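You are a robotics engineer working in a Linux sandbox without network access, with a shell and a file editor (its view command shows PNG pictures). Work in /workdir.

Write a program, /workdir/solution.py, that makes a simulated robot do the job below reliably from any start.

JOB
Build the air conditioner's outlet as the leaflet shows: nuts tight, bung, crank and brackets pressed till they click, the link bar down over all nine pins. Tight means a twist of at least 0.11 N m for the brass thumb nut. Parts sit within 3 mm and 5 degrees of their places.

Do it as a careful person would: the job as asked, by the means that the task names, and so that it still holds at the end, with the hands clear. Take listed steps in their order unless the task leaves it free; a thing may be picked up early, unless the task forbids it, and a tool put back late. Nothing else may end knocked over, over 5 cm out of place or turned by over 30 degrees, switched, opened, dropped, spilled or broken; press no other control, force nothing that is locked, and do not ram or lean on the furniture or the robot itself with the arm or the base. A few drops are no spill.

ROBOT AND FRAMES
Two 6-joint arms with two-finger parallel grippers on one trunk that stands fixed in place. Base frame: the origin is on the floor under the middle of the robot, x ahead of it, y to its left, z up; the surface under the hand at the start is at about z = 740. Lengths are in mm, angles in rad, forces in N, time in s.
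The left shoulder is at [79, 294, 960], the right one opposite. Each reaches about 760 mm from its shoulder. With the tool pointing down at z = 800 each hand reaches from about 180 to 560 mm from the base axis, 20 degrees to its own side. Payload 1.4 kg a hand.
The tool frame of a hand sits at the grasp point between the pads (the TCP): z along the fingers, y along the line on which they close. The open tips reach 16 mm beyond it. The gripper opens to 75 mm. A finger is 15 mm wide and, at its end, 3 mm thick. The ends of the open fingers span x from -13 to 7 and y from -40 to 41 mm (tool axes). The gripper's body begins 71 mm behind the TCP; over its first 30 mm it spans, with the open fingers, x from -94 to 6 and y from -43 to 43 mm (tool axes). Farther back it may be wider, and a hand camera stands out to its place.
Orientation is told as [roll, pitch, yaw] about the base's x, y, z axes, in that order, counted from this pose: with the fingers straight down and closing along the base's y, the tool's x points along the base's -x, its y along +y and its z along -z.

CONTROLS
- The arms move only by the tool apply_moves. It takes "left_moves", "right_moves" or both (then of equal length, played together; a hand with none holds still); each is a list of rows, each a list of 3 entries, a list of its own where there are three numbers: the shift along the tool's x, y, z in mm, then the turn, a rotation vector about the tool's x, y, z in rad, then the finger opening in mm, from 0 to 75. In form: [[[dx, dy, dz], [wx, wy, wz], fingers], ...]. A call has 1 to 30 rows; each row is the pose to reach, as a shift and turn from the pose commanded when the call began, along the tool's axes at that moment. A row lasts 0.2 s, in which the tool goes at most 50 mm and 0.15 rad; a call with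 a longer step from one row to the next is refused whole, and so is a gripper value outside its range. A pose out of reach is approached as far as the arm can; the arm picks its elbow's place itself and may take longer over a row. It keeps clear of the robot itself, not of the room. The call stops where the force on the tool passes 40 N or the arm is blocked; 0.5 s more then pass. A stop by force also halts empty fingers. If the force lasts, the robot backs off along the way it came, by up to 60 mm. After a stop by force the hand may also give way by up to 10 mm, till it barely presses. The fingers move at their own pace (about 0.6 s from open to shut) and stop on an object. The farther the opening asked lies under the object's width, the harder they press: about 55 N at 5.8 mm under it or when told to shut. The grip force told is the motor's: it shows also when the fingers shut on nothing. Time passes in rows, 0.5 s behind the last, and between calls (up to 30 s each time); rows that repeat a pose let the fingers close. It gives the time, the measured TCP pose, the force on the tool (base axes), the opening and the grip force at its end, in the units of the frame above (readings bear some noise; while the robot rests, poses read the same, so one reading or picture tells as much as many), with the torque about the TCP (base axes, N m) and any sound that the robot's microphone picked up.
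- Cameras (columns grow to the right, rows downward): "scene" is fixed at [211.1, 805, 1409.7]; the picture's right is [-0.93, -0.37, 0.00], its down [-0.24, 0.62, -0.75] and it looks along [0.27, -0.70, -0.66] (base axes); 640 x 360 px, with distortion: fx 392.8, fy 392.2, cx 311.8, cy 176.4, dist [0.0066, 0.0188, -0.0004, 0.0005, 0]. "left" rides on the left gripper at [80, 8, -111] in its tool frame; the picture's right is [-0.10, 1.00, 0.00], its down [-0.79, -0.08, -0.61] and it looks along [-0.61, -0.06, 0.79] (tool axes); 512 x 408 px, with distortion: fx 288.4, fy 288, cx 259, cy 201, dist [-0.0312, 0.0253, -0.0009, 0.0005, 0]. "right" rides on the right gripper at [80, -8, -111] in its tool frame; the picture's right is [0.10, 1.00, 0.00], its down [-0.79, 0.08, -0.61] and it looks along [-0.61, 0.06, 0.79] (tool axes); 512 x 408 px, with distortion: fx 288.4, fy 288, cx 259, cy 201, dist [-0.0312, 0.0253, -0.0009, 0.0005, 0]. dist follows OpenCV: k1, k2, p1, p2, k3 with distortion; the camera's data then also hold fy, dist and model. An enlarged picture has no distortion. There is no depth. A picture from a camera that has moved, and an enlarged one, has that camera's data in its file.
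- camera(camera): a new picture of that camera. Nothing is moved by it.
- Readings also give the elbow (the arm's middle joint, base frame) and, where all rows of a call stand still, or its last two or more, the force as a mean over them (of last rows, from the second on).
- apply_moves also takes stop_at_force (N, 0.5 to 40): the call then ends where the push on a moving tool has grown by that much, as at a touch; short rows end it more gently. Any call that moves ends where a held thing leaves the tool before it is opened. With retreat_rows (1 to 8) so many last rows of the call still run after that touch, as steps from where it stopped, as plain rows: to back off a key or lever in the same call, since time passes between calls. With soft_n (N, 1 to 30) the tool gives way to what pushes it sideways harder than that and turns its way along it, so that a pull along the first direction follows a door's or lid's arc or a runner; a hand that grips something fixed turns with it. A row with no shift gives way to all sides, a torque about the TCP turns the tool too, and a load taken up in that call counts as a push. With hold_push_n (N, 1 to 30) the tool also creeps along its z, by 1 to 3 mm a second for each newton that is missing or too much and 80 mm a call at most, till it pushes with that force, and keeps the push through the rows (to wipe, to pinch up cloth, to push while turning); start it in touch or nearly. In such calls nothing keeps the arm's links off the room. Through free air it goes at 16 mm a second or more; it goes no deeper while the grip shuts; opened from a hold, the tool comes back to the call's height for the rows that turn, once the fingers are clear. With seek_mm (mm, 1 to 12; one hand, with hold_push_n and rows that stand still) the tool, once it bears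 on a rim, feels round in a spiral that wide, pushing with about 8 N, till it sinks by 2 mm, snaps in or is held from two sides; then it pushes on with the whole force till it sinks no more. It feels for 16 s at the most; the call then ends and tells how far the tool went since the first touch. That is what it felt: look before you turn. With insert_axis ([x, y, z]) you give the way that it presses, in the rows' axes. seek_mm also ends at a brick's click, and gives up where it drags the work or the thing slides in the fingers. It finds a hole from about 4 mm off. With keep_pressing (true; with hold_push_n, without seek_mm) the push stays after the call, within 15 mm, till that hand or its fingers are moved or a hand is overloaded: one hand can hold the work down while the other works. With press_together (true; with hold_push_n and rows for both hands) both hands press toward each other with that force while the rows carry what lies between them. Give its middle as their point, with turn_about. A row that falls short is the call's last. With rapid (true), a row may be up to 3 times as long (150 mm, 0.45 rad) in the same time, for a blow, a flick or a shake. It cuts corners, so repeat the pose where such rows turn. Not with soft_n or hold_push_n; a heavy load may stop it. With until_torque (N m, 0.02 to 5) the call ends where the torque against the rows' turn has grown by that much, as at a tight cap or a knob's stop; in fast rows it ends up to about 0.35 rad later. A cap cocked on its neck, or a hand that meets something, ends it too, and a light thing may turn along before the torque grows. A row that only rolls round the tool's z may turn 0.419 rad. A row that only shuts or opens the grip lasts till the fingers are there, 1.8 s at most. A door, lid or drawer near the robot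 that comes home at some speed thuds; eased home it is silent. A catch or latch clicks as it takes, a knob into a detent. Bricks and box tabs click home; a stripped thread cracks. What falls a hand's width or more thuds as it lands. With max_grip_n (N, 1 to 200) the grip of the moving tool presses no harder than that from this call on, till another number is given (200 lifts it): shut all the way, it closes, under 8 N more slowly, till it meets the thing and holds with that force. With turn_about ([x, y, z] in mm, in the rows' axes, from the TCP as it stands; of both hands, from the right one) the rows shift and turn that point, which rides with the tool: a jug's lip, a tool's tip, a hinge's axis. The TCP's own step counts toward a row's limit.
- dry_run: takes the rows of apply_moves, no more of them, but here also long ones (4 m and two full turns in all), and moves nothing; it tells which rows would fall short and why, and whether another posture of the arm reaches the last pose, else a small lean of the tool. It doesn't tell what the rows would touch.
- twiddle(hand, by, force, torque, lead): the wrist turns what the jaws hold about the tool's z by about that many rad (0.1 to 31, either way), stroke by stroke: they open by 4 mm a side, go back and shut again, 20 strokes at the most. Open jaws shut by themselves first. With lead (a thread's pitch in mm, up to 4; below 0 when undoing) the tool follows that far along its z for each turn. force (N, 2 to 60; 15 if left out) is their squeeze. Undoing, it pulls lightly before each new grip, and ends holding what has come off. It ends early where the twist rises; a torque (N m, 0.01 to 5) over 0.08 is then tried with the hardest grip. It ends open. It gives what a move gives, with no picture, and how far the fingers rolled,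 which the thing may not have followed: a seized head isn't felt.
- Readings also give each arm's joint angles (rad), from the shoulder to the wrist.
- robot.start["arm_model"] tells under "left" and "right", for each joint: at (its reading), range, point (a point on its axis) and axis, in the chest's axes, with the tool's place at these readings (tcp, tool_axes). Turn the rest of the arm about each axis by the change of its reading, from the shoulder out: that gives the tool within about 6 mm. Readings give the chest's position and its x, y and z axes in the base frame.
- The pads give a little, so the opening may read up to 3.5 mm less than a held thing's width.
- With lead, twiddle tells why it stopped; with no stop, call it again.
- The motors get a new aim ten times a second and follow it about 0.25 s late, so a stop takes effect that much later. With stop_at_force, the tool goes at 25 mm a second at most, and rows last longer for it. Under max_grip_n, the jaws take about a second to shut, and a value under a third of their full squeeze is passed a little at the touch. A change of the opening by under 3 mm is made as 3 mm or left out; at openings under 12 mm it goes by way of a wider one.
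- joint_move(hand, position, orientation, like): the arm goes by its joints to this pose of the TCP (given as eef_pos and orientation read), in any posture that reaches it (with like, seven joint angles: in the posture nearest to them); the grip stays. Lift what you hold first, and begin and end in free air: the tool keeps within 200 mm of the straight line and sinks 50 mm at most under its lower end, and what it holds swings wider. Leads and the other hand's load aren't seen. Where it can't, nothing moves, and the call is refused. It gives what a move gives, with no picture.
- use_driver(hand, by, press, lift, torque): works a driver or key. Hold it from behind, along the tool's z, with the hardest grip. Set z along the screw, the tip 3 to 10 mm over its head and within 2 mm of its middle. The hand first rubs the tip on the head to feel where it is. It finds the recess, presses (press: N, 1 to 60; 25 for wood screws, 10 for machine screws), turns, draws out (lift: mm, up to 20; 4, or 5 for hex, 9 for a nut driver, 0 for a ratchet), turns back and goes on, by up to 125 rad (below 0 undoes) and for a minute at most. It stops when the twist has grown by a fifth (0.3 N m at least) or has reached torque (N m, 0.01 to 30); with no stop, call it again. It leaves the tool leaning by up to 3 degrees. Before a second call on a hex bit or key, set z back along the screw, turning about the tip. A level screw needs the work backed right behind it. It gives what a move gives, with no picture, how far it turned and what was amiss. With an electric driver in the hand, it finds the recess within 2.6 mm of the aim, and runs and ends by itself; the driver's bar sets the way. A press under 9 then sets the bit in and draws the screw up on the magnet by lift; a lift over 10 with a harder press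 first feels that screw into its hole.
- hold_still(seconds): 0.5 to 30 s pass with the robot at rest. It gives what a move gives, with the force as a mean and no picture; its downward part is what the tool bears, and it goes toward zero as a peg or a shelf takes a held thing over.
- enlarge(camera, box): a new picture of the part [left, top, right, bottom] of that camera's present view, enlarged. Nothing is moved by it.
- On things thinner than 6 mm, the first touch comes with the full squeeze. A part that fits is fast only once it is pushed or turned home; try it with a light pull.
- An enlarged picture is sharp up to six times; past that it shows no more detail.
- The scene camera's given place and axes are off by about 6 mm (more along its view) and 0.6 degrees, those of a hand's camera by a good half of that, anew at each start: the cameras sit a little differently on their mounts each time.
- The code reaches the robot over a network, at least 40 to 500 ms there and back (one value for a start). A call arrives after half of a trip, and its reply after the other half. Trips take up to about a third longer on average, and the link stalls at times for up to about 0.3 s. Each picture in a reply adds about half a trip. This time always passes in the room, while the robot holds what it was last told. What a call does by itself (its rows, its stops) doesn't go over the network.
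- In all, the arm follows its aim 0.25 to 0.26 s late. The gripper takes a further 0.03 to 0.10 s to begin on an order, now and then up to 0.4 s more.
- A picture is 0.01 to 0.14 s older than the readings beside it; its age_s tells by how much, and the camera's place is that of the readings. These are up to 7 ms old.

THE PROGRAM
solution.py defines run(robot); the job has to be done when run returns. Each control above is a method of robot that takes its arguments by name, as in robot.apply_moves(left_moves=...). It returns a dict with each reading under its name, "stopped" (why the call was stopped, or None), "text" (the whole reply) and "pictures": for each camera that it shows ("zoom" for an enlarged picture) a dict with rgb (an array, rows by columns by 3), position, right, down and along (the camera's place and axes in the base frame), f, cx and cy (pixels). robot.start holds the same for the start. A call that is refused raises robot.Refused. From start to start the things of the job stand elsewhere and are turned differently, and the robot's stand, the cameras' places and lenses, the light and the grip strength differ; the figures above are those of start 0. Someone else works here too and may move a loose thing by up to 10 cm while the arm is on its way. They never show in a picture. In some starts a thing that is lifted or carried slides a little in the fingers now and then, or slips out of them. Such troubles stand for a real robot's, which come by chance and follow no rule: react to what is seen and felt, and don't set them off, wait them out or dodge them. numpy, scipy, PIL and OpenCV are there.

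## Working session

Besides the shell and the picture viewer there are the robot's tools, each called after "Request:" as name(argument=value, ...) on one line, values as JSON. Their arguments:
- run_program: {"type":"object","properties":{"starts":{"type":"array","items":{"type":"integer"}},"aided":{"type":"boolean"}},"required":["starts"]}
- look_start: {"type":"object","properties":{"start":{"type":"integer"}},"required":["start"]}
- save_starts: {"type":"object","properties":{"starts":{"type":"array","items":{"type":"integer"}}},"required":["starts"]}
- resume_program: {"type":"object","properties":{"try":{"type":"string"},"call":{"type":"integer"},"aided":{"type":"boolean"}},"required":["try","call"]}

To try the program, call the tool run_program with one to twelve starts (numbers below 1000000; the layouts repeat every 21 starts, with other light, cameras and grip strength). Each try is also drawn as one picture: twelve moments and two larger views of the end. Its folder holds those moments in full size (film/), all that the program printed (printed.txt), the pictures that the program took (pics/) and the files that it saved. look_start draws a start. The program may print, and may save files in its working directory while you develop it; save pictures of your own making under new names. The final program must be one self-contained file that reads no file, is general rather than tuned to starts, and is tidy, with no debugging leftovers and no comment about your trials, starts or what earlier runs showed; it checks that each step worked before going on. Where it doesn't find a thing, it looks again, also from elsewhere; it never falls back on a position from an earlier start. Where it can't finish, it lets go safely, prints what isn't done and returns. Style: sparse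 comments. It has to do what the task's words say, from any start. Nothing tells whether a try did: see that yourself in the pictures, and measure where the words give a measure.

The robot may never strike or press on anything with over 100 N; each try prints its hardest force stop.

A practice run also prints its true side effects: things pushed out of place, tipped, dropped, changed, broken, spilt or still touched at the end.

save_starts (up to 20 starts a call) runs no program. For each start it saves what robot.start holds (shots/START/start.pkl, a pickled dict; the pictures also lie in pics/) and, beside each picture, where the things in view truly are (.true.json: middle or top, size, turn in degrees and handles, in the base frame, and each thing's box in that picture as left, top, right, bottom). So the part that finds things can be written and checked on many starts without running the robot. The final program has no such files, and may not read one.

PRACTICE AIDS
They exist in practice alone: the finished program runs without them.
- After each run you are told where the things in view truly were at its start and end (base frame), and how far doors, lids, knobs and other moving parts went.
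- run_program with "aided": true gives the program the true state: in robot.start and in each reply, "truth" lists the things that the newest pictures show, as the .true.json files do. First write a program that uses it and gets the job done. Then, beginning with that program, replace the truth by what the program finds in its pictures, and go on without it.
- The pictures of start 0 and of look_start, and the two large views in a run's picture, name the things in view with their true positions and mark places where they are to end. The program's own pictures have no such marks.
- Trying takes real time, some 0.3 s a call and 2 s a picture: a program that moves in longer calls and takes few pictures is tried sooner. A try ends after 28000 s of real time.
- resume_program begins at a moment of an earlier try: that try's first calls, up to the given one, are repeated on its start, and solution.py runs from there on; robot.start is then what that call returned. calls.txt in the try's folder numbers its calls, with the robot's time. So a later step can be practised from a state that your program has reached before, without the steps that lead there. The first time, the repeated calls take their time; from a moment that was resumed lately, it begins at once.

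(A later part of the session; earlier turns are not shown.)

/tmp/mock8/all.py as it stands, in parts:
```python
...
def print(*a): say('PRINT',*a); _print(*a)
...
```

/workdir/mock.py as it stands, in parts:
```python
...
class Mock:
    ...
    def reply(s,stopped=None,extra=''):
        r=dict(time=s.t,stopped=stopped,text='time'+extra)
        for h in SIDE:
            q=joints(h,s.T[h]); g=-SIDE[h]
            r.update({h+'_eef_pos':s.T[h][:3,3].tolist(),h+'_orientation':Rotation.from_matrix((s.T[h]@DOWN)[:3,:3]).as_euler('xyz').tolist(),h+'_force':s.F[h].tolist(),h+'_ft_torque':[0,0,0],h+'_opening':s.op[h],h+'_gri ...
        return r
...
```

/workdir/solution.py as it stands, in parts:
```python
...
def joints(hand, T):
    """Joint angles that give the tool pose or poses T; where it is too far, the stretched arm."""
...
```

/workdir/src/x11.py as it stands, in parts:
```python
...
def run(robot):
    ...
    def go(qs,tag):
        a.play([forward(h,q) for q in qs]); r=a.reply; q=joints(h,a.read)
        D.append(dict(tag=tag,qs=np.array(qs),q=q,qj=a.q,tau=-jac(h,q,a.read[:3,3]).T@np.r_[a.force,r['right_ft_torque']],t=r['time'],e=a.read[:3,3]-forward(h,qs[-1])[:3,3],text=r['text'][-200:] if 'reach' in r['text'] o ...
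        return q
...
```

```bash
cd /workdir && cat src/plan.py
```

```text
# ---------------------------------------------------------------- room for the gripper

def skin(rings, step):
    """Points on the sides of a solid."""
    pts = []
    for a, b in zip(rings, rings[1:]):
        for t in np.linspace(0, 1, int(np.linalg.norm(b - a, axis=1).max() / step) + 2):
            ring = a + (b - a) * t
            for p, q in zip(ring, np.roll(ring, -1, 0)):
                pts += list(np.linspace(p, q, int(np.linalg.norm(q - p) / step) + 1, endpoint=False))
    return np.array(pts)


def gripper_cloud():
    """Points on the shut gripper, the side that each opens to, and the grade of berth that it needs."""
    groups = [(skin(s, (4, 7, 12)[i % 3]), 1 - 2 * (i // 3), i % 3) for i, s in enumerate(finger_solids(0))]
    bulk = [block(-96, 8, -46, 46, -92, -52), block(-96, 8, -1, 1, -53, -52), block(-75, -13, -30, 30, -195, -92),
            [level(oblong(62, 86, -22, 22), -103), level(oblong(66, 98, -22, 22), -122), level(oblong(40, 80, -22, 22), -150)],
            block(0, 60, -8, 8, -128, -116)]
    groups += [(skin(s, 15), 0, 2) for s in bulk]
    return (np.vstack([g[0] for g in groups]).astype(np.float32),
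            *(np.concatenate([np.full(len(g[0]), g[k]) for g in groups]) for k in (1, 2)))


CLOUD, CLOUD_SIDE, CLOUD_GRADE = gripper_cloud()
BERTHS = ((1, 0.8), (3, 2.5), (6, 7), (14, 22), (26, 28))


class Relief:
    """The height of what stands at each place, grown by each berth (sideways, upwards)."""

    def __init__(self, things, low=(-100, -760), high=(1020, 820), floor=TABLE, extra=None):
        self.low = vec(*low)
        self.height = np.full(tuple(np.subtract(high, low)), floor, np.float32)
        for shape, T, grow in things:
            for rings, (normals, offsets) in zip(shape.solids, shape.hulls):
                normals = normals @ T[:3, :3].T
                self.add(apply(T, np.vstack(rings)), normals, offsets + normals @ T[:3, 3], grow)
        if extra is not None:
            self.height = np.maximum(self.height, extra(self))
        grown, maps, last = self.height, [], 0
        for aside, above in BERTHS:
            grown, last = cv2.dilate(grown, disc(aside - last)), aside
            maps.append(grown + above)
        self.maps = np.array(maps)

    def add(self, corners, normals, offsets, grow):
        at = np.clip(np.floor(corners[:, :2].min(0) - self.low - grow - 1), 0, None).astype(int)
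        to = np.clip(np.ceil(corners[:, :2].max(0) - self.low + grow + 2), 0, None).astype(int)
        part = self.height[at[0]:to[0], at[1]:to[1]]
        if part.size:
            mask = np.zeros(part.shape, np.uint8)
            cv2.fillConvexPoly(mask, cv2.convexHull(np.int32((corners[:, :2] - self.low - at)[:, ::-1] * 16)), 1, shift=4)
            top, roofs = np.full(part.shape, -1e4, np.float32), normals[:, 2] > 0.3
            planes = (offsets[roofs] - (np.argwhere(mask) + self.low + at) @ normals[roofs, :2].T) / normals[roofs, 2]
            top[mask > 0] = planes.min(1, initial=corners[:, 2].max())
            np.maximum(part, cv2.dilate(top, disc(grow)), part)

    def cells(self, pts):
        i = np.clip((pts[..., :2] - (self.low - 0.5).astype(np.float32)).astype(np.int32), 0, np.array(self.height.shape) - 1)
        return i[..., 0], i[..., 1]

    def over(self, pts, grade):
        """How far the lowest of the points lies over its berth."""
        return (pts[..., 2] - self.maps[(grade,) + self.cells(pts)]).min(-1)

    def room(self, Ts, openings, more=0):
        """The same for the gripper at each of the tool poses."""
        out = np.zeros(len(Ts))
        grade = np.minimum(CLOUD_GRADE + more, len(BERTHS) - 1)
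        for i in range(0, len(Ts), 500):
            T = Ts[i:i + 500].astype(np.float32)
            half = (np.broadcast_to(openings, len(Ts))[i:i + 500, None, None] * CLOUD_SIDE[:, None] / 2).astype(np.float32)
            out[i:i + 500] = self.over(CLOUD @ T[:, :3, :3].transpose(0, 2, 1) + T[:, None, :3, 3] + half * T[:, None, :3, 1], grade)
        return out


# ---------------------------------------------------------------- grips

ALL_ROUND = range(0, 180, 15)
STANDING, LYING = np.eye(4), rot_y(math.pi / 2)
PADS = (((0, 0, 8.5), 0.0), ((1, 0, 12.5), 0.3), ((3, 0, 14), 0.8))
# Where a part can be held: the point between the pads, about how wide it is there,
# the headings of the closing line in the given axes, and a cost.
HOLDS = {
    BUNG: [((0, 0, 13), 17, STANDING, [90], 0)],
    NUT: [((0, 0, 9.8), 19.8, STANDING, [90], 0)],
    MOTOR: [((0, 0, z), 28.2, STANDING, range(60, 121, 10), c) for z, c in ((11, 0), (15.5, 0.6))] +
           [((0, 0, 27.5), 5, STANDING, ALL_ROUND, 2)],
    CRANK: [((0, 0, z), 13, STANDING, ALL_ROUND, 0) for z in (20, 29)] + [((0, 0, 17.5), 35, LYING, [0], 2)] +
           [((x, 7.55, 32), 28.1, STANDING, [90], 0.5 + abs(x) / 3) for x in (-1, 0, 1)],
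    BRACKET: [((x, 0, z), 30, STANDING, [90], abs(x) / 5) for x in (-2, 0, 2) for z in (19, 28)] +
             [((0, y, z), 11.8, STANDING, [0], c) for y, z, c in ((0, 18, 0), (10, 28, 0.5), (-10, 28, 0.5))] +
             [((x, y * s, z), w, LYING, [90 + a * s for a in angles], 2) for x in (-1.5, 1.5) for s in (1, -1)
              for y, z, w, angles in ((0, 22.6, 38.5, (30, 40)), (2.6, 18.2, 41.5, (53, 63)), (7, 17.5, 35, (90,)))],
    VANE: [((0, y, z), 2.3, STANDING, [0], abs(y) / 30) for y, z in ((2, 46), (-3, 42), (-8, 40), (-13, 38))] +
          [((0, 17, 61), 4.4, STANDING, ALL_ROUND, 1.2), ((0, -1.7, 34), 46.2, STANDING, [90], 2.5)],
    BAR: [((x, 0, z), w, STANDING, [a], c + abs(x) / 45) for x in (-111.5, -31.5, 48.5)
          for z, w, a, c in ((6, 13.9, 90, 0), (9, 23.4, 0, 0.6), (10, 23.4, 0, 1))],
    LOUVRE: [((x, 0, 1), 42, STANDING, [90], abs(x) / 40) for x in range(-100, 101, 5)]}
SPARES = (14.0, 9.0, 6.0)
NUT_OPENING = 29.0


class Grips:
    """Every way to hold a kind of part, as tool poses in the part's axes."""

    def __init__(self, kind):
        self.kind, self._free = kind, {}
        rows = []
        for centre, nominal, axes, headings, cost in HOLDS[kind]:
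            pts = kind.shape.points[np.linalg.norm(kind.shape.points - centre, axis=1) < 130]
            for yaw in [a - 90 + flip for a in headings for flip in (0, 180)[:2 if kind.turn == 360 else 1]]:
                for pitch in sorted({*range(-180, 180, 10), -135, -45, 45, 135}) if kind in SMALL else range(-50, 51, 5):
                    for pad, extra in PADS:
                        G = pose(centre) @ axes @ aimed((0, 0, 0), yaw, pitch) @ pose(-vec(*pad))
                        local = apply(inv(G), pts)
                        low, high = self.shut(local[np.abs(local[:, 1]) < nominal / 2 + 30])
                        if abs(high - low - nominal) < 1.2:
                            G = G @ shift(y=(low + high) / 2)
                            rows.append((G, high - low, apply(G, pad), cost + extra))
        self.G, self.width, self.centre, self.cost = map(np.array, zip(*rows))

    @staticmethod
    def shut(pts):
        """Where the two pads meet these points, if they do so well inside their rims and nothing else is met."""
        x, y, z = pts.T
        depth = (-54, -33, -11.4, 16)
        rim = np.minimum(np.minimum(16 - z, 7 - x), (x - np.interp(z, depth, (-96, -49, -26, -5.5))) * 0.8)
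        pad = (rim > 1.2) & (z > -11)
        if not pad.any():
            return 0, 0
        low, high = y[pad].min(), y[pad].max()
        out = np.maximum(low - y, y - high)
        met = (rim > -0.6) & (z > -95) & (out > np.interp(z, (-50, -49, -33, -11.4), (-99, 3, 2, 0.5)))
        return (0, 0) if (met & (out < np.interp(z, depth, (30, 21, 12, 7)))).any() else (low, high)

    def free(self, T):
        """The grips in which the open fingers can come down over the part, lying as at T."""
        key = tuple(np.round(T[2, :3], 2))
        if key not in self._free:
            R = pose(R=T[:3, :3])
            Ts = R @ self.G
            ok = (Ts[:, 2, 2] < -0.3) & (np.abs(Ts[:, 2, 1]) < 0.3)
            if ok.any():
                own = Relief([(self.kind.shape, R, 0)], (-240, -240), (240, 240), -1000)
                ok[ok] = own.room(Ts[ok], self.width[ok] + SPARES[-1]) > 0
            self._free[key] = np.flatnonzero(ok)
        return self._free[key]


def upright(kind, T):
    """A round part's pose, spun so that its x leans up as far as it can."""
    return T @ rot_z(math.atan2(T[2, 1], T[2, 0])) if kind.turn == 0 and abs(T[2, 2]) < 0.95 else T


def likenesses(kind):
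    return [rot_z(a * DEG) for a in range(0, 360, kind.turn or 15)]


Site = collections.namedtuple('Site', 'T anchor entry cost')
Leg = collections.namedtuple('Leg', 'hand G width centre site onto cost')


class Planner:
    """Finds grips, places to change the grip at, and ways through the air."""

    def __init__(self, scene):
        self.scene, self.belief, self.grips = scene, scene.belief, {}
        self.beam = Shape(BEAM, step=500)

    def relief(self, but=None):
        things = [(self.beam, np.eye(4), 0)]
        for t in self.scene.standing(but):
            known = t.seat is not None or t in self.belief.things
            things.append((t.kind.shape, t.T, 8 if t.kind is LEAFLET else 0 if known else 4))
        return Relief(things, extra=self.strange)

    def spread(self, relief, grid):
        """A map on the scene's coarse grid, brought to the relief's."""
        M = np.array([[CELL, 0, GRID_Y[0] - relief.low[1]], [0, CELL, GRID_X[0] - relief.low[0]]])
        return cv2.warpAffine(grid.astype(np.uint8), M, relief.height.shape[::-1]) > 0

    def strange(self, relief):
        """Things that are no part of the job are given a hand's width."""
        return TABLE + np.float32(45) * self.spread(relief, self.scene.strange)

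    def postures(self, hand, Ts):
        x = self.belief.x[self.belief.part(hand)]
        return joints(hand, inv(about(root(hand), x[Belief.ROOT])) @ Ts) - x[:6]

    def reach(self, hand, Ts, rise=45):
        return np.minimum(slack(self.postures(hand, Ts)), slack(self.postures(hand, raised(Ts, rise))))

    def price(self, relief, hand, Ts, widths, weight=1.0):
        """What it costs to hold something with each of these tool poses; inf where it can't be done."""
        ease = self.reach(hand, Ts)
        cost = weight * (np.arccos(np.clip(-Ts[:, 2, 2], -1, 1)) / 0.75) ** 2 + 8 * np.maximum(0.16 - ease, 0)
        cost[ease < 0.045] = np.inf
        for spare, more, fine in ((SPARES[-1], 0, np.inf), (0, 0, np.inf), (SPARES[0], 0, 0.5), (SPARES[1], 1, 0.7)):
            k = np.flatnonzero(cost < np.inf)
            cost[k[relief.room(Ts[k], widths[k] + spare, more) < 0]] += fine
        return cost

    def prices(self, relief, kind, T, only=None, weight=1.0):
        """For each hand and grip, the price with the part at T and which likeness of it has that."""
        grips, like = self.grips[kind], likenesses(kind)
        cost = np.full((len(SIDE), len(grips.G), len(like)), np.inf)
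        for h, hand in enumerate(SIDE):
            if shoulder_distance(hand, T[:3, 3]) < 800:
                pairs = [(g, s) for s, S in enumerate(like) for g in grips.free(T @ S) if only is None or only[h, g]]
                if pairs:
                    g, s = np.array(pairs).T
                    cost[h, g, s] = self.price(relief, hand, T @ np.array(like)[s] @ grips.G[g], grips.width[g], weight)
        return cost.min(2), cost.argmin(2)

    def way(self, arm, goal, opening):
        """Postures that lead up, across and down to the goal."""
        relief, hand = self.relief(), arm.hand

        def room(Ts):
            over = relief.room(Ts, max(opening, arm.width), 4)
            if arm.held:
                load = apply(arm.held.T, arm.held.kind.shape.points[::5])
                over = np.minimum(over, relief.over(load @ Ts[:, :3, :3].transpose(0, 2, 1) + Ts[:, None, :3, 3], 4))
            return over

        ends = np.array([arm.pose(), goal])
        up, down = ([np.clip(joints(hand, arm.aim(raised(T, rise))), Q_LOW + 0.02, Q_HIGH - 0.02)
                     for rise in np.linspace(0, need, math.ceil(need / 25) + 1)]
                    for T, need in zip(ends, np.clip(-room(ends), 0, 150)))
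        for hop in (0, 0.1, 0.2, 0.35, 0.5):
            lean = vec(0, -hop, 0, 0, 0, 0)
            across = np.linspace(up[-1], down[-1], 24) + lean
            if room(np.array([forward(hand, q) @ self.belief.error(hand, q) for q in across])).min() > -8:
                break
        return up[1:] + list(across[[0, -1]]) * bool(hop) + down[::-1]

    def vantages(self, hand, p):
        """Tool poses from which the camera has a close, free view of p, the best first."""
        relief, eye = self.relief(), self.belief.mount(hand)[:3, 3]
        rows = [(aimed(p, yaw, pitch) @ pose(-vec(*spot)), cost + abs(pitch - 15) / 40)
                for spot, cost in (((15, 0, 70), 0), ((20, 0, 130), 0.7), ((60, 0, 200), 1.8))
                for yaw in range(-180, 180, 20) for pitch in range(-20, 61, 10)]
        Ts, cost = map(np.array, zip(*rows))
        q = self.postures(hand, Ts)
        cost += 0.25 * np.abs(q[:, 5]) + 8 * np.maximum(0.2 - slack(q), 0)
        ok = slack(q) > 0.08
        ok[ok] = relief.room(Ts[ok], 75, 3) > 0
        rays = p + ((Ts[:, :3, :3] @ eye + Ts[:, :3, 3]) - p)[:, None] * np.linspace(0.2, 1, 25)[:, None]
        cost += 2 * (relief.over(rays, 3) < -22)
        return Ts[ok][np.argsort(cost[ok])]

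    def touch(self, thing, point, opening):
        """The hand and the most upright tool pose that put the fingertips on the point."""
        relief = self.relief(thing)
        yaws = range(-180, 180, 15) if not opening else [heading(thing.T) / DEG + a for a in (0, 180)]
        Ts = np.array([aimed(point, yaw, pitch) @ shift(-1 - pitch / 12, 0, -16) for yaw in yaws for pitch in range(-30, 51, 5)])
        cost = [self.price(relief, hand, Ts, np.full(len(Ts), opening)) for hand in SIDE]
        h, i = np.unravel_index(np.argmin(cost), np.shape(cost))
        return (list(SIDE)[h], Ts[i]) if cost[h][i] < np.inf else (None, None)

    def stroke(self, nut, centre):
        """The hand, pitch, pad point and the two yaws of the longest clockwise stroke about centre."""
        relief, yaws, best = self.relief(nut), np.arange(-360, 360, 5), (0, None)
        for hand in [h for h in SIDE if shoulder_distance(h, centre) < 760]:
            for pitch in range(0, 51, 5):
                for pad, extra in PADS:
                    Ts = np.array([aimed(centre, yaw, pitch) @ pose(-vec(*pad)) for yaw in yaws[:72]])
                    ok = self.reach(hand, Ts, 25) > 0.07
                    ok[ok] = relief.room(Ts[ok], NUT_OPENING) > 0
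                    edges = np.flatnonzero(np.diff(np.concatenate([[0], ok, ok, [0]]))).reshape(-1, 2)
                    for first, end in edges:
                        worth = min(yaws[end - 1] - yaws[first], 180) - 1.5 * pitch - 30 * extra + 200
                        if worth > best[0] and end - first > 5:
                            middle, half = (yaws[end - 1] + yaws[first]) / 2, min(yaws[end - 1] - yaws[first], 180) / 2
                            best = worth, (hand, pitch, vec(*pad), middle + half, middle - half)
        return best[1]

    def clearings(self, relief, radius):
        """Flat, free spots before each arm and between them."""
        height = relief.height
        edge = cv2.dilate(height, disc(1)) > cv2.erode(height, disc(1)) + 0.3
        fit_for = self.spread(relief, self.scene.bare) & (height == TABLE)
        for thing in self.scene.things:
            if thing.kind in BOARDS:
                fit_for |= np.abs(height - thing.T[2, 3] - BOARDS[thing.kind]) < 0.4
                for x, y, r, _ in HOLLOWS.get(thing.kind, ()):
                    i, j = relief.cells(apply(thing.T, (x, y, 0)))
                    edge[i - r:i + r, j - r:j + r] = True
        free = cv2.distanceTransform((fit_for & ~edge).astype(np.uint8), cv2.DIST_L2, 3)
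        away = cv2.distanceTransform((height < TABLE + 24).astype(np.uint8), cv2.DIST_L2, 3)
        cells = np.argwhere((free > radius)[::4, ::4]) * 4
        worth = np.minimum(free, radius + 15)[tuple(cells.T)] + 0.5 * np.minimum(away, 110)[tuple(cells.T)]
        spots = []
        for wish in [(x, y * s) for x, y in ((330, 300), (450, 300), (330, 70), (450, 70)) for s in (1, -1)] * bool(len(cells)):
            i, j = cells[(worth - 0.4 * np.linalg.norm(cells + relief.low - wish, axis=1)).argmax()]
            spot = vec(*(relief.low + (i, j)), height[i, j])
            spots += [spot] * all(np.linalg.norm(spot - s) > 40 for s in spots)
        return spots

    def sites(self, relief, thing, spare_seats):
        """Where the part could be set down to be taken anew."""
        kind, sites = thing.kind, []
        yaws = [rot_z(a * DEG) for a in range(0, 360, 30)]
        if kind is VANE:
            holes = [(b, shift(x, y, 5)) for b in self.scene.all(VANE_BLOCK) for x, y in VANE_NESTS]
            for anchor, at in holes + [(self.scene.base, seat) for seat in spare_seats]:
                sites += [Site(at @ yaw, anchor, 10, 0.5) for yaw in yaws]
        if kind is BRACKET:
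            sites += [Site(shift(115, y, 4.7) @ rot_z(math.pi / 2), b, 10.3, 0.3) for b in self.scene.all(PARTS_BLOCK) for y in (-25, 25)]
        rests = [] if kind in (VANE, BAR, LOUVRE) else kind.rests[:{CRANK: 3, BRACKET: 2}.get(kind, 1)]
        level = pose(R=upright(kind, thing.T)[:3, :3])
        if kind in SMALL and level[2, 2] < 0.7 and all(np.linalg.norm(level[2, :3] - r[2, :3]) > 0.15 for r in rests):
            rests = rests + [kind.set_down(level)]
        for spot in self.clearings(relief, 0.6 * kind.radius + 4) if rests else ():
            for rest in rests:
                stands = rest[2, 2] > 0.7
                sites += [Site(pose(spot) @ yaw @ rest, None, 0, 0.5 + (stands and kind is BRACKET))
                          for yaw in yaws[:(kind.turn // 30 or 1) if stands else None]]
        pts = kind.shape.points[::3]
        return [s for s in sites for p in [apply(self.world(s), pts)]
                if relief.over(p[p[:, 2] > p[:, 2].min() + s.entry + 3.5], 1) > 0]

    @staticmethod
    def world(site):
        return site.T if site.anchor is None else site.anchor.T @ site.T

    def leg(self, thing, goal, spare_seats=(), detours=True):
        """The first pick and place of the cheapest way to bring the part to the goal."""
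        kind, relief = thing.kind, self.relief(thing)
        if kind not in self.grips:
            self.grips[kind] = Grips(kind)
        grips, like = self.grips[kind], likenesses(kind)
        now = upright(kind, thing.T)
        first, first_like = self.prices(relief, kind, now)
        last, last_like = self.prices(relief, kind, self.world(goal), weight=2.0)
        carry = grips.cost + 2.5
        total, sites, there = [first + carry + last], [goal], [last_like]
        if total[0].min() > 9 and detours and first.min() < np.inf and last.min() < np.inf:
            between = self.sites(relief, thing, spare_seats)
            for only in (np.isfinite(first) | np.isfinite(last), None):
                if between and min(t.min() for t in total) > (9 if only is not None else 17):
                    cost, which = map(np.array, zip(*[self.prices(relief, kind, self.world(s), only) for s in between]))
                    fee = np.array([s.cost for s in between])[:, None, None]
                    onward = (cost + carry + last).min((1, 2), keepdims=True) + fee
                    for _ in range(2 * (only is None)):
                        onward = np.minimum(onward, (cost + carry + (cost + onward).min(0)).min((1, 2), keepdims=True) + fee)
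                    total, sites, there = total + list(first + carry + cost + onward), sites + between, there + list(which)
        s, h, g = np.unravel_index(np.argmin(total), np.shape(total))
        if total[s][h, g] == np.inf:
            return None
        S = inv(thing.T) @ now @ like[first_like[h, g]]
        return Leg(list(SIDE)[h], S @ grips.G[g], grips.width[g], apply(S, grips.centre[g]), sites[s],
                   like[there[s][h, g]] @ inv(S), total[s][h, g])
```

```bash
cd /workdir && cat src/job.py src/dbg.py src/x11.py build.sh mk.sh
```

```text
# ---------------------------------------------------------------- the job

PARKED = ((220, 500, 990), 30)
FINGER_VIEWS = (((420, 100, 900), -10, 10), ((400, 200, 900), -30, 10), ((440, 40, 900), -20, 20))
SURVEY = (((400, 150, 980), -10, 10), ((480, 40, 1000), -50, 20, 20), ((450, 250, 1000), -60, 10, 10),
          ((400, 170, 990), -80, -10, 10), ((310, 240, 990), -40), ((215, 200, 980), -90),
          ((420, 440, 1010), -80, -20, 10), ((460, 390, 990), 110, -10, -10), ((370, 320, 980), 120, 0, -10),
          ((215, 330, 980), 90))
CLICKING = (BUNG, CRANK, BRACKET)


class Trouble(Exception):
    """Something didn't go as it was meant to."""


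def mirrored(hand, p, yaw, pitch=0, roll=0):
    s = SIDE[hand]
    return aimed((p[0], p[1] * s, p[2]), yaw * s, pitch, roll * s)


def surroundings(kind, T, margin):
    box = np.stack(np.meshgrid(*zip(kind.low - margin, kind.high + margin)), -1).reshape(-1, 3)
    return apply(T, box)


def misfit(kind, T, goal):
    """How far the part's foot lies beside its goal at worst, and how high its lowest and highest corners lie over it."""
    foot = level(oblong(kind.low[0], kind.high[0], kind.low[1], kind.high[1]) * (1 if kind in (BAR, LOUVRE) else 0.7), 0)
    d = apply(T, foot) - apply(goal, foot)
    return np.hypot(d[:, 0], d[:, 1]).max(), d[:, 2].min(), d[:, 2].max()


class Job:
    def __init__(self, robot):
        self.belief = Belief(robot.start)
        self.scene = Scene(self.belief)
        self.planner = Planner(self.scene)
        self.arms = {hand: Arm(robot, hand, self.belief) for hand in SIDE}
        self.busy = sorted(SIDE, key=lambda hand: abs(self.arms[hand].read[1, 3]))

    # ------------------------------------------------------------ getting about

    def use(self, hand):
        """That arm, with the other one out of its way."""
        for other in [h for h in self.busy if h != hand]:
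            self.travel(self.arms[other], mirrored(other, *PARKED), 75)
            self.busy.remove(other)
        self.busy = [hand] * (hand is not None)
        return self.arms.get(hand)

    def travel(self, arm, T, opening=None, stir=2):
        for _ in range(3):
            way = self.planner.way(arm, T, opening or 0)
            if arm.swing(way[:-1]) and arm.swing(way[-1:], stir, opening):
                return
            if arm.held:
                self.check_load(arm)
        raise Trouble('the arm was stopped on its way')

    def go(self, arm, T, step, stir, **how):
        if not arm.line(T, step, stir, **how):
            if arm.held:
                self.check_load(arm)
            raise Trouble('the arm was stopped')

    # ------------------------------------------------------------ looking

    def calibrate(self, arm):
        for view in FINGER_VIEWS:
            self.travel(arm, mirrored(arm.hand, *view), 75, 4)
            views = [arm.look()] + [arm.look(apply(arm.pose(), [(0, y, 4)]), 4) for y in (-38, 38)]
            if self.belief.match_fingers(arm.hand, views):
                return
        raise Trouble('the fingers do not show in their camera')

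    def survey(self, first=False):
        views = []
        for hand in sorted(SIDE, key=lambda h: h not in self.busy):
            arm = self.use(hand)
            if first:
                self.calibrate(arm)
            for view in SURVEY:
                self.travel(arm, mirrored(hand, *view), 75)
                views.append(arm.look())
        self.scene.study(views)
        if self.scene.base is None:
            raise Trouble('the base was not found')

    def peer(self, hand, p, which=0):
        """Brings a camera close to p and takes a wide picture."""
        for hand in sorted(SIDE, key=lambda h: h != hand):
            Ts = self.planner.vantages(hand, p)
            if len(Ts):
                arm = self.use(hand)
                self.travel(arm, Ts[min(which * 7, len(Ts) - 1)], 75)
                view = arm.look()
                self.scene.review(view)
                return arm, view
        raise Trouble('no camera gets near enough')

    def inspect(self, thing, hand):
        """Makes sure where and how a loose part lies."""
        for which in range(2):
            arm, view = self.peer(hand, thing.middle(), which)
            if thing not in self.scene.things:
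                break
            if thing.kind in SMALL:
                if self.scene.examine(arm.look(thing.middle() + (thing.kind.radius + 18) * AXES, 4), thing):
                    return
            else:
                self.belief.loosen(thing, (4, 4, 1, 0.5, 0.3, 1))
                if self.scene.see(view, thing, 0.7).good:
                    return
        self.scene.mistaken.append((thing.kind, thing.middle()))
        self.scene.forget(thing)
        raise Trouble('the %s is not where it seemed to be' % thing.kind.name)

    def search(self, kind, near):
        """Looks for a missing part, first around the given places."""
        for p in near:
            if not self.scene.loose(kind):
                _, view = self.peer(nearest_hand(p), p, 3)
                if kind not in SMALL:
                    self.scene.find_large(kind, [view], 0.7)
        if not self.scene.loose(kind):
            self.survey()

    def check_load(self, arm, view=None):
        """Sees how the part sits in the fingers now."""
        thing = arm.held
        view = view or arm.look(surroundings(thing.kind, arm.pose() @ thing.T, 8))
        for spread in ((0.15, 0.05, 0.15, 0.1, 0.4, 0.1), (3, 0.3, 3, 1, 8, 1)):
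            self.belief.loosen(thing, spread, np.zeros(3))
            found = self.scene.see(view, thing, 0.6)
            if found.good:
                return
        if abs(arm.width - arm.grip_width) > 0.8 or found.score < 0.35:
            raise Trouble('the %s has left the fingers' % thing.kind.name)

    # ------------------------------------------------------------ picking and placing

    def pick(self, arm, thing, leg):
        kind, relief = thing.kind, self.planner.relief(thing)
        grip = thing.T @ leg.G
        spare = next((s for s in SPARES if relief.room(grip[None], leg.width + s)[0] > 0), SPARES[-1])
        clear = apply(thing.T, kind.shape.corners)[:, 2].max() - apply(grip, CLOUD)[:, 2].min() + 5
        self.travel(arm, raised(grip, clear + 25), min(leg.width + 40, 75), 3)
        for rise, stir in ((clear, 8), (0, 8)):
            found = self.scene.see(arm.look(surroundings(kind, thing.T, 15), 4), thing)
            if found.shown and not found.good:
                raise Trouble('the %s does not lie as it did' % kind.name)
            self.go(arm, raised(thing.T @ leg.G, rise), 5 + 7 * bool(rise), stir, opening=leg.width + spare)
        self.scene.see(arm.look(surroundings(kind, thing.T, 8)), thing)
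        if gap(arm.pose(), thing.T @ leg.G)[0] > 0.8:
            self.go(arm, thing.T @ leg.G, 2, 8)
        self.belief.reframe(thing, arm.hand, arm.q, arm.pose(), True)
        arm.held, thing.seat = thing, None
        arm.fingers(0, max_grip_n=200)
        arm.grip_width = arm.width
        centre = apply(thing.T, leg.centre)
        thing.T = shift(y=-centre[1]) @ thing.T
        self.belief.loosen(thing, (0.4, 0.2, 0.4, 1, 2, 1.5), centre)
        if not -3.6 < arm.width - leg.width < 1.5:
            raise Trouble('the fingers did not close on the %s' % kind.name)
        start = arm.pose()
        self.go(arm, raised(start, 14), 3.5, 0)
        self.go(arm, raised(start, 40), 13, 2)
        self.check_load(arm)

    def release(self, arm, opening):
        thing = arm.held
        self.belief.reframe(thing, arm.hand, arm.q, arm.pose(), False)
        self.belief.loosen(thing, (1, 1, 2, 2, 2, 2 * bool(thing.kind.turn)))
        arm.held = None
        arm.fingers(opening, 2)

    def watch(self, arm, anchor, goal):
        """One picture of the held part together with where it is to go."""
        thing = arm.held
        view = arm.look(np.vstack([surroundings(thing.kind, T, 14) for T in (arm.pose() @ thing.T, goal)]), 3.5)
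        if anchor:
            self.scene.see(view, anchor, 0.6)
        self.check_load(arm, view)

    def place(self, arm, thing, leg):
        kind, site = thing.kind, leg.site

        def goal(rise=0.0):
            return raised(self.planner.world(site) @ leg.onto, rise)

        def aim(rise, nudge=(0, 0)):
            return shift(*nudge) @ goal(rise) @ inv(thing.T)

        def gauge():
            with self.belief.trial():
                self.belief.loosen(site.anchor, (2, 2, 3, 1, 1, 1), goal()[:3, 3])
                self.watch(arm, site.anchor, goal())
                return misfit(kind, arm.pose() @ thing.T, goal())

        self.travel(arm, aim(site.entry + 25), None, 3)
        view = arm.look()
        if site.anchor:
            self.belief.loosen(site.anchor, (1.5, 1.5, 0, 0, 0, 0.5))
            if not self.scene.see(view, site.anchor, 0.6).good:
                raise Trouble('the %s does not lie as it did' % site.anchor.kind.name)
        self.watch(arm, site.anchor, goal())
        if not site.entry:
            self.go(arm, aim(4), 8, 6)
            arm.line(aim(-0.7), 1.5, 2)
            return
        for nudge in ((0, 0), (0, 0), (0.7, 0), (-0.7, 0), (0, 0.7), (0, -0.7)):
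            for _ in range(4):
                self.go(arm, aim(site.entry + 2.5, nudge), 6, 10)
                self.watch(arm, site.anchor, goal())
                if misfit(kind, arm.pose() @ thing.T, shift(*nudge) @ goal())[0] < 0.45:
                    break
            arm.line(aim(site.entry - 4, nudge), 1.5, 2)
            if gauge()[2] < site.entry - 2.2:
                arm.line(aim(SHORT.get(kind, 0), nudge), 2, 2)
                return
            arm.line(aim(site.entry + 5), 3, 1)
            self.belief.loosen(site.anchor, (1.5, 1.5, 0, 0, 0, 0.5))
            self.scene.see(arm.look(), site.anchor, 0.6)
        raise Trouble('the %s does not go in' % kind.name)

    def carry(self, thing, leg):
        """One pick and place; says whether a click was heard."""
        arm, clicked = self.use(leg.hand), False
        try:
            self.pick(arm, thing, leg)
            self.place(arm, thing, leg)
            if thing.kind in CLICKING and leg.site.anchor is self.scene.base:
                clicked = arm.press((arm.pose() @ thing.T)[:3, 3], 35, 8)
        finally:
            if arm.held:
                relief, T = self.planner.relief(thing), arm.pose()
                spare = next((s for s in SPARES if relief.room(T[None], leg.width + s)[0] > 0), SPARES[-1])
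                self.release(arm, leg.width + spare)
                arm.line(raised(T, 35), 7, 2)
        return clicked

    def measure(self, arm, thing, goal):
        """Where the part sits on the base, or None if it doesn't show there."""
        base = self.scene.base
        self.belief.loosen(base, (2, 2, 0, 0, 0, 0.7))
        self.scene.see(arm.look(), base, 0.6)
        view = arm.look(surroundings(thing.kind, thing.T, 16), 4)
        self.scene.see(view, base, 0.6)
        self.belief.put(thing, base.T @ goal, (1.5, 1.5, 3, 1.5, 1.5, 0.1 if not thing.kind.turn else 4))
        return inv(base.T) @ thing.T if self.scene.see(view, thing).good else None

    # ------------------------------------------------------------ nuts

    def tighten(self, nut, seat):
        base = self.scene.base
        plan = self.planner.stroke(nut, apply(base.T @ seat, (0, 0, 9.8)))
        if plan is None:
            raise Trouble('there is no room to turn the nut')
        hand, pitch, pad, first, last = plan
        arm = self.use(hand)
        home = apply(base.T @ seat, (0, 0, 0))[:2]
        height = nut.seat[2, 3] - seat[2, 3]

        def grip(yaw, at, lower=0.0):
            return aimed((*at, TABLE + seat[2, 3] + height + 9.8 - lower), yaw, pitch) @ pose(-pad)

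        def sweep(a, b, step):
            return np.linspace(a, b, math.ceil(abs(a - b) / step) + 1)[1:]

        def stud():
            return apply(base.T @ seat, (0, 0, 0))[:2]

        def sight():
            nonlocal height
            nut.seat = raised(seat, height)
            sits = self.measure(arm, nut, nut.seat)
            self.belief.forget(nut)
            if sits is not None:
                height = sits[2, 3] - seat[2, 3]

        self.travel(arm, raised(grip(first, home), 25), NUT_OPENING, 3)
        sight()
        turned = 0.0
        while turned < 3600:
            self.go(arm, grip(first, stud()), 5, 6)
            sight()
            self.go(arm, grip(first, stud()), 3, 4)
            arm.fingers(0, max_grip_n=20)
            at = stud()
            free = arm.play([arm.aim(grip(yaw, at, (first - yaw) / 360)) for yaw in sweep(first, last, 7)], until_torque=0.09)
            now = first - wrap(first - heading(arm.pose() @ DOWN) / DEG - 90, 360) - 90
            turned += first - now
            if not free and height < 1.3:
                arm.fingers(0, max_grip_n=200)
                rows = [joints(hand, arm.aim(grip(yaw, at))) for yaw in sweep(now, max(now - 60, last), 2.5)]
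                point = vec(*at, TABLE + seat[2, 3])
                rows = [forward(hand, q + 12 * min(i / 3, 1) * arm.leverage(q, point) * self.belief.flex(hand)) for i, q in enumerate(rows)]
                if rows and not arm.play(rows, until_torque=0.2):
                    arm.fingers(NUT_OPENING, 2, max_grip_n=200)
                    arm.line(raised(arm.pose(), 30), 8, 2)
                    sight()
                    nut.seat = raised(seat, height)
                    return
                now = max(now - 60, last)
            height -= (first - now) / 360
            arm.fingers(NUT_OPENING)
            arm.play([arm.aim(grip(yaw, stud())) for yaw in sweep(now, first, 8)])
        raise Trouble('the nut does not come tight')

    # ------------------------------------------------------------ steps

    def choose(self, kind, goal):
        """The loose part that is easiest to bring there, and a hand to look at it."""
        options = []
        for thing in self.scene.loose(kind):
            leg = self.planner.leg(thing, goal, detours=False)
            far = gap(thing.T, self.planner.world(goal))[0]
            options.append(((leg.cost if leg else 50) + far / 500, thing, leg.hand if leg else nearest_hand(thing.middle())))
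        return min(options, key=lambda o: o[0])[1:]

    def fit_part(self, kind, seat, entry, spare_seats):
        goal, thing, near = Site(seat, self.scene.base, entry, 0), None, []
        for _ in range(10):
            try:
                if thing not in self.scene.things:
                    self.search(kind, near)
                    if not self.scene.loose(kind):
                        break
                    thing, hand = self.choose(kind, goal)
                near = [thing.middle()]
                self.inspect(thing, hand)
                leg = self.planner.leg(thing, goal, spare_seats)
                if leg is None:
                    raise Trouble('no grip reaches the %s and its place' % kind.name)
                hand = leg.hand
                clicked = self.carry(thing, leg)
                if leg.site is not goal:
                    continue
                sits = self.measure(self.arms[hand], thing, raised(seat @ leg.onto, SHORT.get(kind, 0)))
                if sits is None:
                    raise Trouble('the %s does not show in its place' % kind.name)
                thing.seat = sits
                self.belief.forget(thing)
                if kind is NUT:
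                    self.tighten(thing, seat)
                return True
            except Trouble as trouble:
                print('again:', trouble)
        return False

    def run(self):
        self.use(None)
        self.survey(True)
        for kind, seats, entry in STEPS:
            for i, seat in enumerate(seats):
                if not self.fit_part(kind, seat, entry, seats[i + 1:]):
                    print('not done:', kind.name)
        self.use(None)


AXES = np.vstack([np.eye(3), -np.eye(3)])
SHORT = {NUT: 5.0, BUNG: 2.5, CRANK: 3.0, BRACKET: 3.0}


def run(robot):
    Job(robot).run()


# ---- debug
import time as _time, traceback as _tb, pickle as _pk
np.set_printoptions(precision=1,suppress=True,linewidth=200)
_OUT=open('out.txt','w'); _N=dict(pic=0,t=0,call=0,job=None); _print=print
def say(*a): _print('%4.0f c%d'%(_N['t'],_N['call']),*a,file=_OUT,flush=True)
def print(*a): say('PRINT',*a); _print(*a)
def _p(T): return '%s y%.0f t%.0f'%(T[:3,3],heading(T)/DEG,tilt(T)/DEG)
def _wrap(cls,name,before=None,after=None):
    f=getattr(cls,name)
    def g(*a,**k):
        if before: before(*a,**k)
        r=f(*a,**k)
        if after: after(r,*a,**k)
        return r
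    setattr(cls,name,g)
def _note(r,arm,reply):
    _N['t']=reply['time']; _N['call']+=reply is not arm.robot.start
    ex=[l[:150] for l in reply['text'].split('\n') if not l.startswith(('left_','right_','chest','time','left joints','right joints','stops so far')) and reply is not arm.robot.start]
    if ex or _N.get('press'): say('    !',arm.hand[0],'F',arm.force,'M',np.array(reply[arm.hand+'_ft_torque']).round(2).tolist(),'z%.1f'%arm.pose()[2,3],'w',arm.width,*ex)
_wrap(Arm,'note',None,_note)
def _look(v,arm,*a,**k): _N['pic']+=1; _N['call']+=1; v.n=_N['pic']; v.items=[]
_wrap(Arm,'look',None,_look)
def _snap(v):
    im=(255*(v.raw[:,:,::-1]/255.)**.75).astype(np.uint8)
    for uv,good in v.items:
        for p in uv[::2]: cv2.circle(im,tuple(np.round(p*8).astype(int)),5,(0,255,0) if good else (0,0,255),-1,cv2.LINE_AA,3)
    cv2.putText(im,str(v.n),(4,400),0,.6,(0,255,255),1); cv2.imwrite('v%03d.jpg'%v.n,im,[cv2.IMWRITE_JPEG_QUALITY,80])
def _see(f,S,v,t,least=.55):
    if _N.get('quiet') or least==0: return
    T=v.T@inv(S.belief.mount(v.hand))@t.T if t.held else t.T
    v.items.append((edge_points(t.kind.shape,v,T,screens=() if t.held else S.screens(v,t,T))[1],f.good)); _snap(v)
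    say('    v%d'%v.n,'held' if t.held else 'see',t.kind.name,'%.2f/%d s%.0f'%(f.score,f.amount,f.surprise),f.update[2]/MM_DEG,'' if f.good else 'BAD')
_wrap(Scene,'see',None,_see)
def _study(r,S,V):
    _N['quiet']=0
    for t in S.things: say('  thing',t.kind.name,_p(t.T),'w%.2f'%t.worth)
_wrap(Scene,'study',lambda *a:_N.update(quiet=1),_study)
_wrap(Scene,'examine',None,lambda r,S,v,t:say('  examine',t.kind.name,r,_p(t.T),'w%.2f'%t.worth))
_wrap(Scene,'forget',lambda S,t:say('  forget',t.kind.name,_p(t.T)))
_wrap(Belief,'match_fingers',None,lambda r,B,h,V:say('fingers',h,r,B.x[B.part(h,B.MOUNT)]/MM_DEG))
_wrap(Job,'fit_part',lambda J,k,seat,*a:say('FIT',k.name,seat[:3,3],'cpu%.0f'%_time.process_time()),lambda r,J,k,*a:say('FITTED',k.name,r,'base',_p(J.scene.base.T)))
_wrap(Job,'carry',lambda J,t,l:say(' carry',t.kind.name,l.hand,'w%.1f cost%.1f'%(l.width,l.cost),'from',_p(t.T@l.G),'to',_p(J.planner.world(l.site)@l.onto@l.G),l.site.anchor.kind.name if l.site.anchor else 'table'),lambda r,*a:say(' clicked',r) if r else 0)
_wrap(Job,'place',lambda J,a,t,l:say(' place w',a.width,a.reply[a.hand+'_grip_force'],'inhand',log(t.T@l.G)/MM_DEG),lambda r,J,a,t,l:say(' placed F',a.force))
_wrap(Job,'measure',None,lambda r,J,a,t,g:say(' measure',t.kind.name,None if r is None else (r[:3,3],log(inv(g)@r)/MM_DEG),'base',J.scene.base.T[:2,3],'%.1f'%(heading(J.scene.base.T)/DEG)))
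_wrap(Planner,'stroke',None,lambda r,*a:say(' stroke',r))
_wrap(Arm,'press',lambda *a:_N.update(press=1),lambda *a:_N.update(press=0))
_misfit=misfit
def misfit(k,T,g):
    r=_misfit(k,T,g); say('   misfit',np.array(r),(T-g)[:2,3],'F',[a.force for a in _N['job'].arms.values() if a.held]); return r
_play=Arm.play
def _pl(a,poses,opening=None,**how):
    r=_play(a,poses,opening,**how)
    if 'until_torque' in how: say('   turn',how,r,len(poses),'F',a.force,'M',a.reply[a.hand+'_ft_torque'],'w',a.width,a.reply[a.hand+'_grip_force'],'yaw%.0f'%(heading(a.pose()@DOWN)/DEG))
    return r
Arm.play=_pl
def run(robot):
    global STEPS
    J=_N['job']=Job(robot)
    only=ONLY(robot.start) if 'ONLY' in globals() else None
    if only: STEPS=[STEPS[i] for i in only]
    try: J.run()
    except Exception: say(_tb.format_exc()); _print(_tb.format_exc()[-300:])
    say('END cpu%.0f'%_time.process_time())
import pickle
def jac(h,q,p):
    F,P,A=joint_lines(h,q); return np.vstack([np.cross(A,p-P).T/1000,A.T])
def run(robot):
    B=Belief(robot.start); A={h:Arm(robot,h,B) for h in SIDE}; a=A['right']; h='right'; D=[]; rng=np.random.default_rng(int(robot.start['left_force'][0]*100)%1000); DR=[]
    A['left'].swing([joints('left',aimed((250,420,980),30))])
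    def go(qs,tag):
        a.play([forward(h,q) for q in qs]); r=a.reply; q=joints(h,a.read)
        D.append(dict(tag=tag,qs=np.array(qs),q=q,qj=a.q,tau=-jac(h,q,a.read[:3,3]).T@np.r_[a.force,r['right_ft_torque']],t=r['time'],e=a.read[:3,3]-forward(h,qs[-1])[:3,3],text=r['text'][-200:] if 'reach' in r['text'] or r['stopped'] else ''))
        return q
    am=vec(.3,.3,.3,1,1,1)*DEG
    def stir(q,n): return [joints(h,raised(forward(h,q),.1*(i%2))) for i in range(n-1,-1,-1)]
    for pi,P in enumerate([aimed((483,-32,850),-76,0),aimed((560,-100,850),20,45)]):
        q0=joints(h,P); a.swing([q0],2); go([q0],'init')
        if pi==0:
            k=0
            for d in [.3]*10+[-.3]*16+[.3]*6: k+=d; go([q0+k*am],'stair')
            for i in range(3): go([q0],'rest')
            for k in (1,0,.3,-.3):
                for i in range(5): go(stir(q0+k*am,5),'stir')
            for k0,k1,n in((-.3,3,15),(3,-3,15),(-3,0,25),(0,4,4),(4,0,4),(0,0,20)): go([q0+(k0+(k1-k0)*(i+1)/n)*am for i in range(n)],'ramp')
        for rep in range(5):
            for S in rng.permutation(6):
                q=q0+rng.normal(size=6)*am*2; tag=f'S{S}'; go([q],'pre')
                big=vec(.5,.5,.5,1.8,1.8,1.2)*DEG
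                if S==0: go(stir(q,10),tag)
                if S==1: go([q+big*(-1)**i*(1-i/12) for i in range(13)],tag)
                if S==2: go([q+big*(-1)**(i//2)*(1-(i//2)/10) for i in range(21)],tag)
                if S==3: go([q+big*1.2]*2+[q+big*1.2*(1-i/14) for i in range(15)],tag)
                if S==4:
                    off=q-D[-1]['q']
                    for i in range(5): off=off+q-go([q+off],'o'); D[-1]['aim']=q
                    D[-1]['tag']=tag; D[-1]['e']=a.read[:3,3]-forward(h,q)[:3,3]
                if S==5: go([q+big*.5*(-1)**i*(1-i/20) for i in range(21)],tag)
    a.swing([joints(h,aimed((330,-150,950),0,0))],2)
    for op in (75,30):
        a.fingers(op)
        for k in range(150):
            while 1:
                T=aimed((rng.uniform(175,290),rng.uniform(-460,100),rng.uniform(755,880)),rng.uniform(-180,180),rng.uniform(-35,50))
                if slack(joints(h,T))>.05 and slack(joints(h,raised(T,990-T[2,3])))>.03: break
            rows=[]
            for U in (raised(T,990-T[2,3]),T): s=log(inv(a.sent)@U); rows.append([s[:3].tolist(),s[3:].tolist(),op])
            try: DR.append((op,T,robot.dry_run(right_moves=rows)['text']))
            except robot.Refused as e: DR.append((op,T,'refused '+str(e)))
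    q=joints(h,aimed((330,-150,950),0,0)); a.line(forward(h,q),25,2); a.line(aimed((260,-150,900),0,0),25,2); a.line(aimed((200,-150,880),0,0),10,0)
    X=[(a.reply['text'],a.sent,a.read)]; a.play([a.sent]); X.append((a.reply['text'],a.sent,a.read)); a.play([shift(20*(i+1))@a.sent for i in range(5)]+[shift(100)@raised(a.sent,.1*(i%2)) for i in range(9)]); X.append((a.reply['text'],a.sent,a.read))
    pickle.dump((D,DR,X),open('d.pkl','wb'))
#!/bin/bash
cd /workdir/src; cat $(for f in "$@"; do echo $f.py; done) > ../solution.py
#!/bin/bash
# ./mk.sh "{start:[steps]}"  -> debug build
python - "$1" <<'P'
import pickle,sys
only=eval(sys.argv[1] or '{}')
tab=[(pickle.load(open(f'/workdir/shots/{s%21}/start.pkl','rb')),v) for s,v in only.items()]
tab=[(st['left_eef_pos']+st['right_eef_pos'],v) for st,v in tab]
src=''.join(open(f'/workdir/src/{f}.py').read() for f in 'kin see parts belief arm scene plan job dbg'.split())
if tab: src+=f"\ndef ONLY(st):\n    d,v=min(((np.abs(np.array(p)-(list(st['left_eef_pos'])+list(st['right_eef_pos']))).max(),v) for p,v in {tab}),key=lambda x:x[0])\n    return v if d<12 else None\n"
open('/workdir/solution.py','w').write(src)
P
python -m pyflakes solution.py 2>/dev/null; python -c "import ast;ast.parse(open('/workdir/solution.py').read())"
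```

```bash
cd /workdir && python - <<'P'
s=open('src/x11.py').read()
s=s.replace("q=q0+rng.normal(size=6)*am*2; tag=f'S{S}'; go([q],'pre')","q=q0+rng.normal(size=6)*am*2; tag=f'S{S}'; qa=joints(h,a.sent); go([qa+(q-qa)*t for t in (.34,.67,1)],'pre')")
s=s.replace("def run(robot):\n    B=","def run(robot):\n    D=[];DR=[];X=[]\n    try: main(robot,D,DR,X)\n    except Exception:\n        import traceback; print(traceback.format_exc()[-400:])\n    pickle.dump((D,DR,X),open('d.pkl','wb'))\ndef main(robot,D,DR,X):\n    B=")
s=s.replace("h='right'; D=[]; rng","h='right'; rng").replace("%1000); DR=[]","%1000)").replace("X=[(a.reply['text'],a.sent,a.read)]","X+=[(a.reply['text'],a.sent,a.read)]")
s=s[:s.rindex("    pickle.dump")]
open('src/x11.py','w').write(s)
P
cat src/x11.py | head -20; ./build.sh kin see parts belief arm x11; python -m pyflakes solution.py
```

```text
import pickle
def jac(h,q,p):
    F,P,A=joint_lines(h,q); return np.vstack([np.cross(A,p-P).T/1000,A.T])
def run(robot):
    D=[];DR=[];X=[]
    try: main(robot,D,DR,X)
    except Exception:
        import traceback; print(traceback.format_exc()[-400:])
    pickle.dump((D,DR,X),open('d.pkl','wb'))
def main(robot,D,DR,X):
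    B=Belief(robot.start); A={h:Arm(robot,h,B) for h in SIDE}; a=A['right']; h='right'; rng=np.random.default_rng(int(robot.start['left_force'][0]*100)%1000)
    A['left'].swing([joints('left',aimed((250,420,980),30))])
    def go(qs,tag):
        a.play([forward(h,q) for q in qs]); r=a.reply; q=joints(h,a.read)
        D.append(dict(tag=tag,qs=np.array(qs),q=q,qj=a.q,tau=-jac(h,q,a.read[:3,3]).T@np.r_[a.force,r['right_ft_torque']],t=r['time'],e=a.read[:3,3]-forward(h,qs[-1])[:3,3],text=r['text'][-200:] if 'reach' in r['text'] or r['stopped'] else ''))
        return q
    am=vec(.3,.3,.3,1,1,1)*DEG
    def stir(q,n): return [joints(h,raised(forward(h,q),.1*(i%2))) for i in range(n-1,-1,-1)]
    for pi,P in enumerate([aimed((483,-32,850),-76,0),aimed((560,-100,850),20,45)]):
        q0=joints(h,P); a.swing([q0],2); go([q0],'init')
python3.13: No module named pyflakes
```

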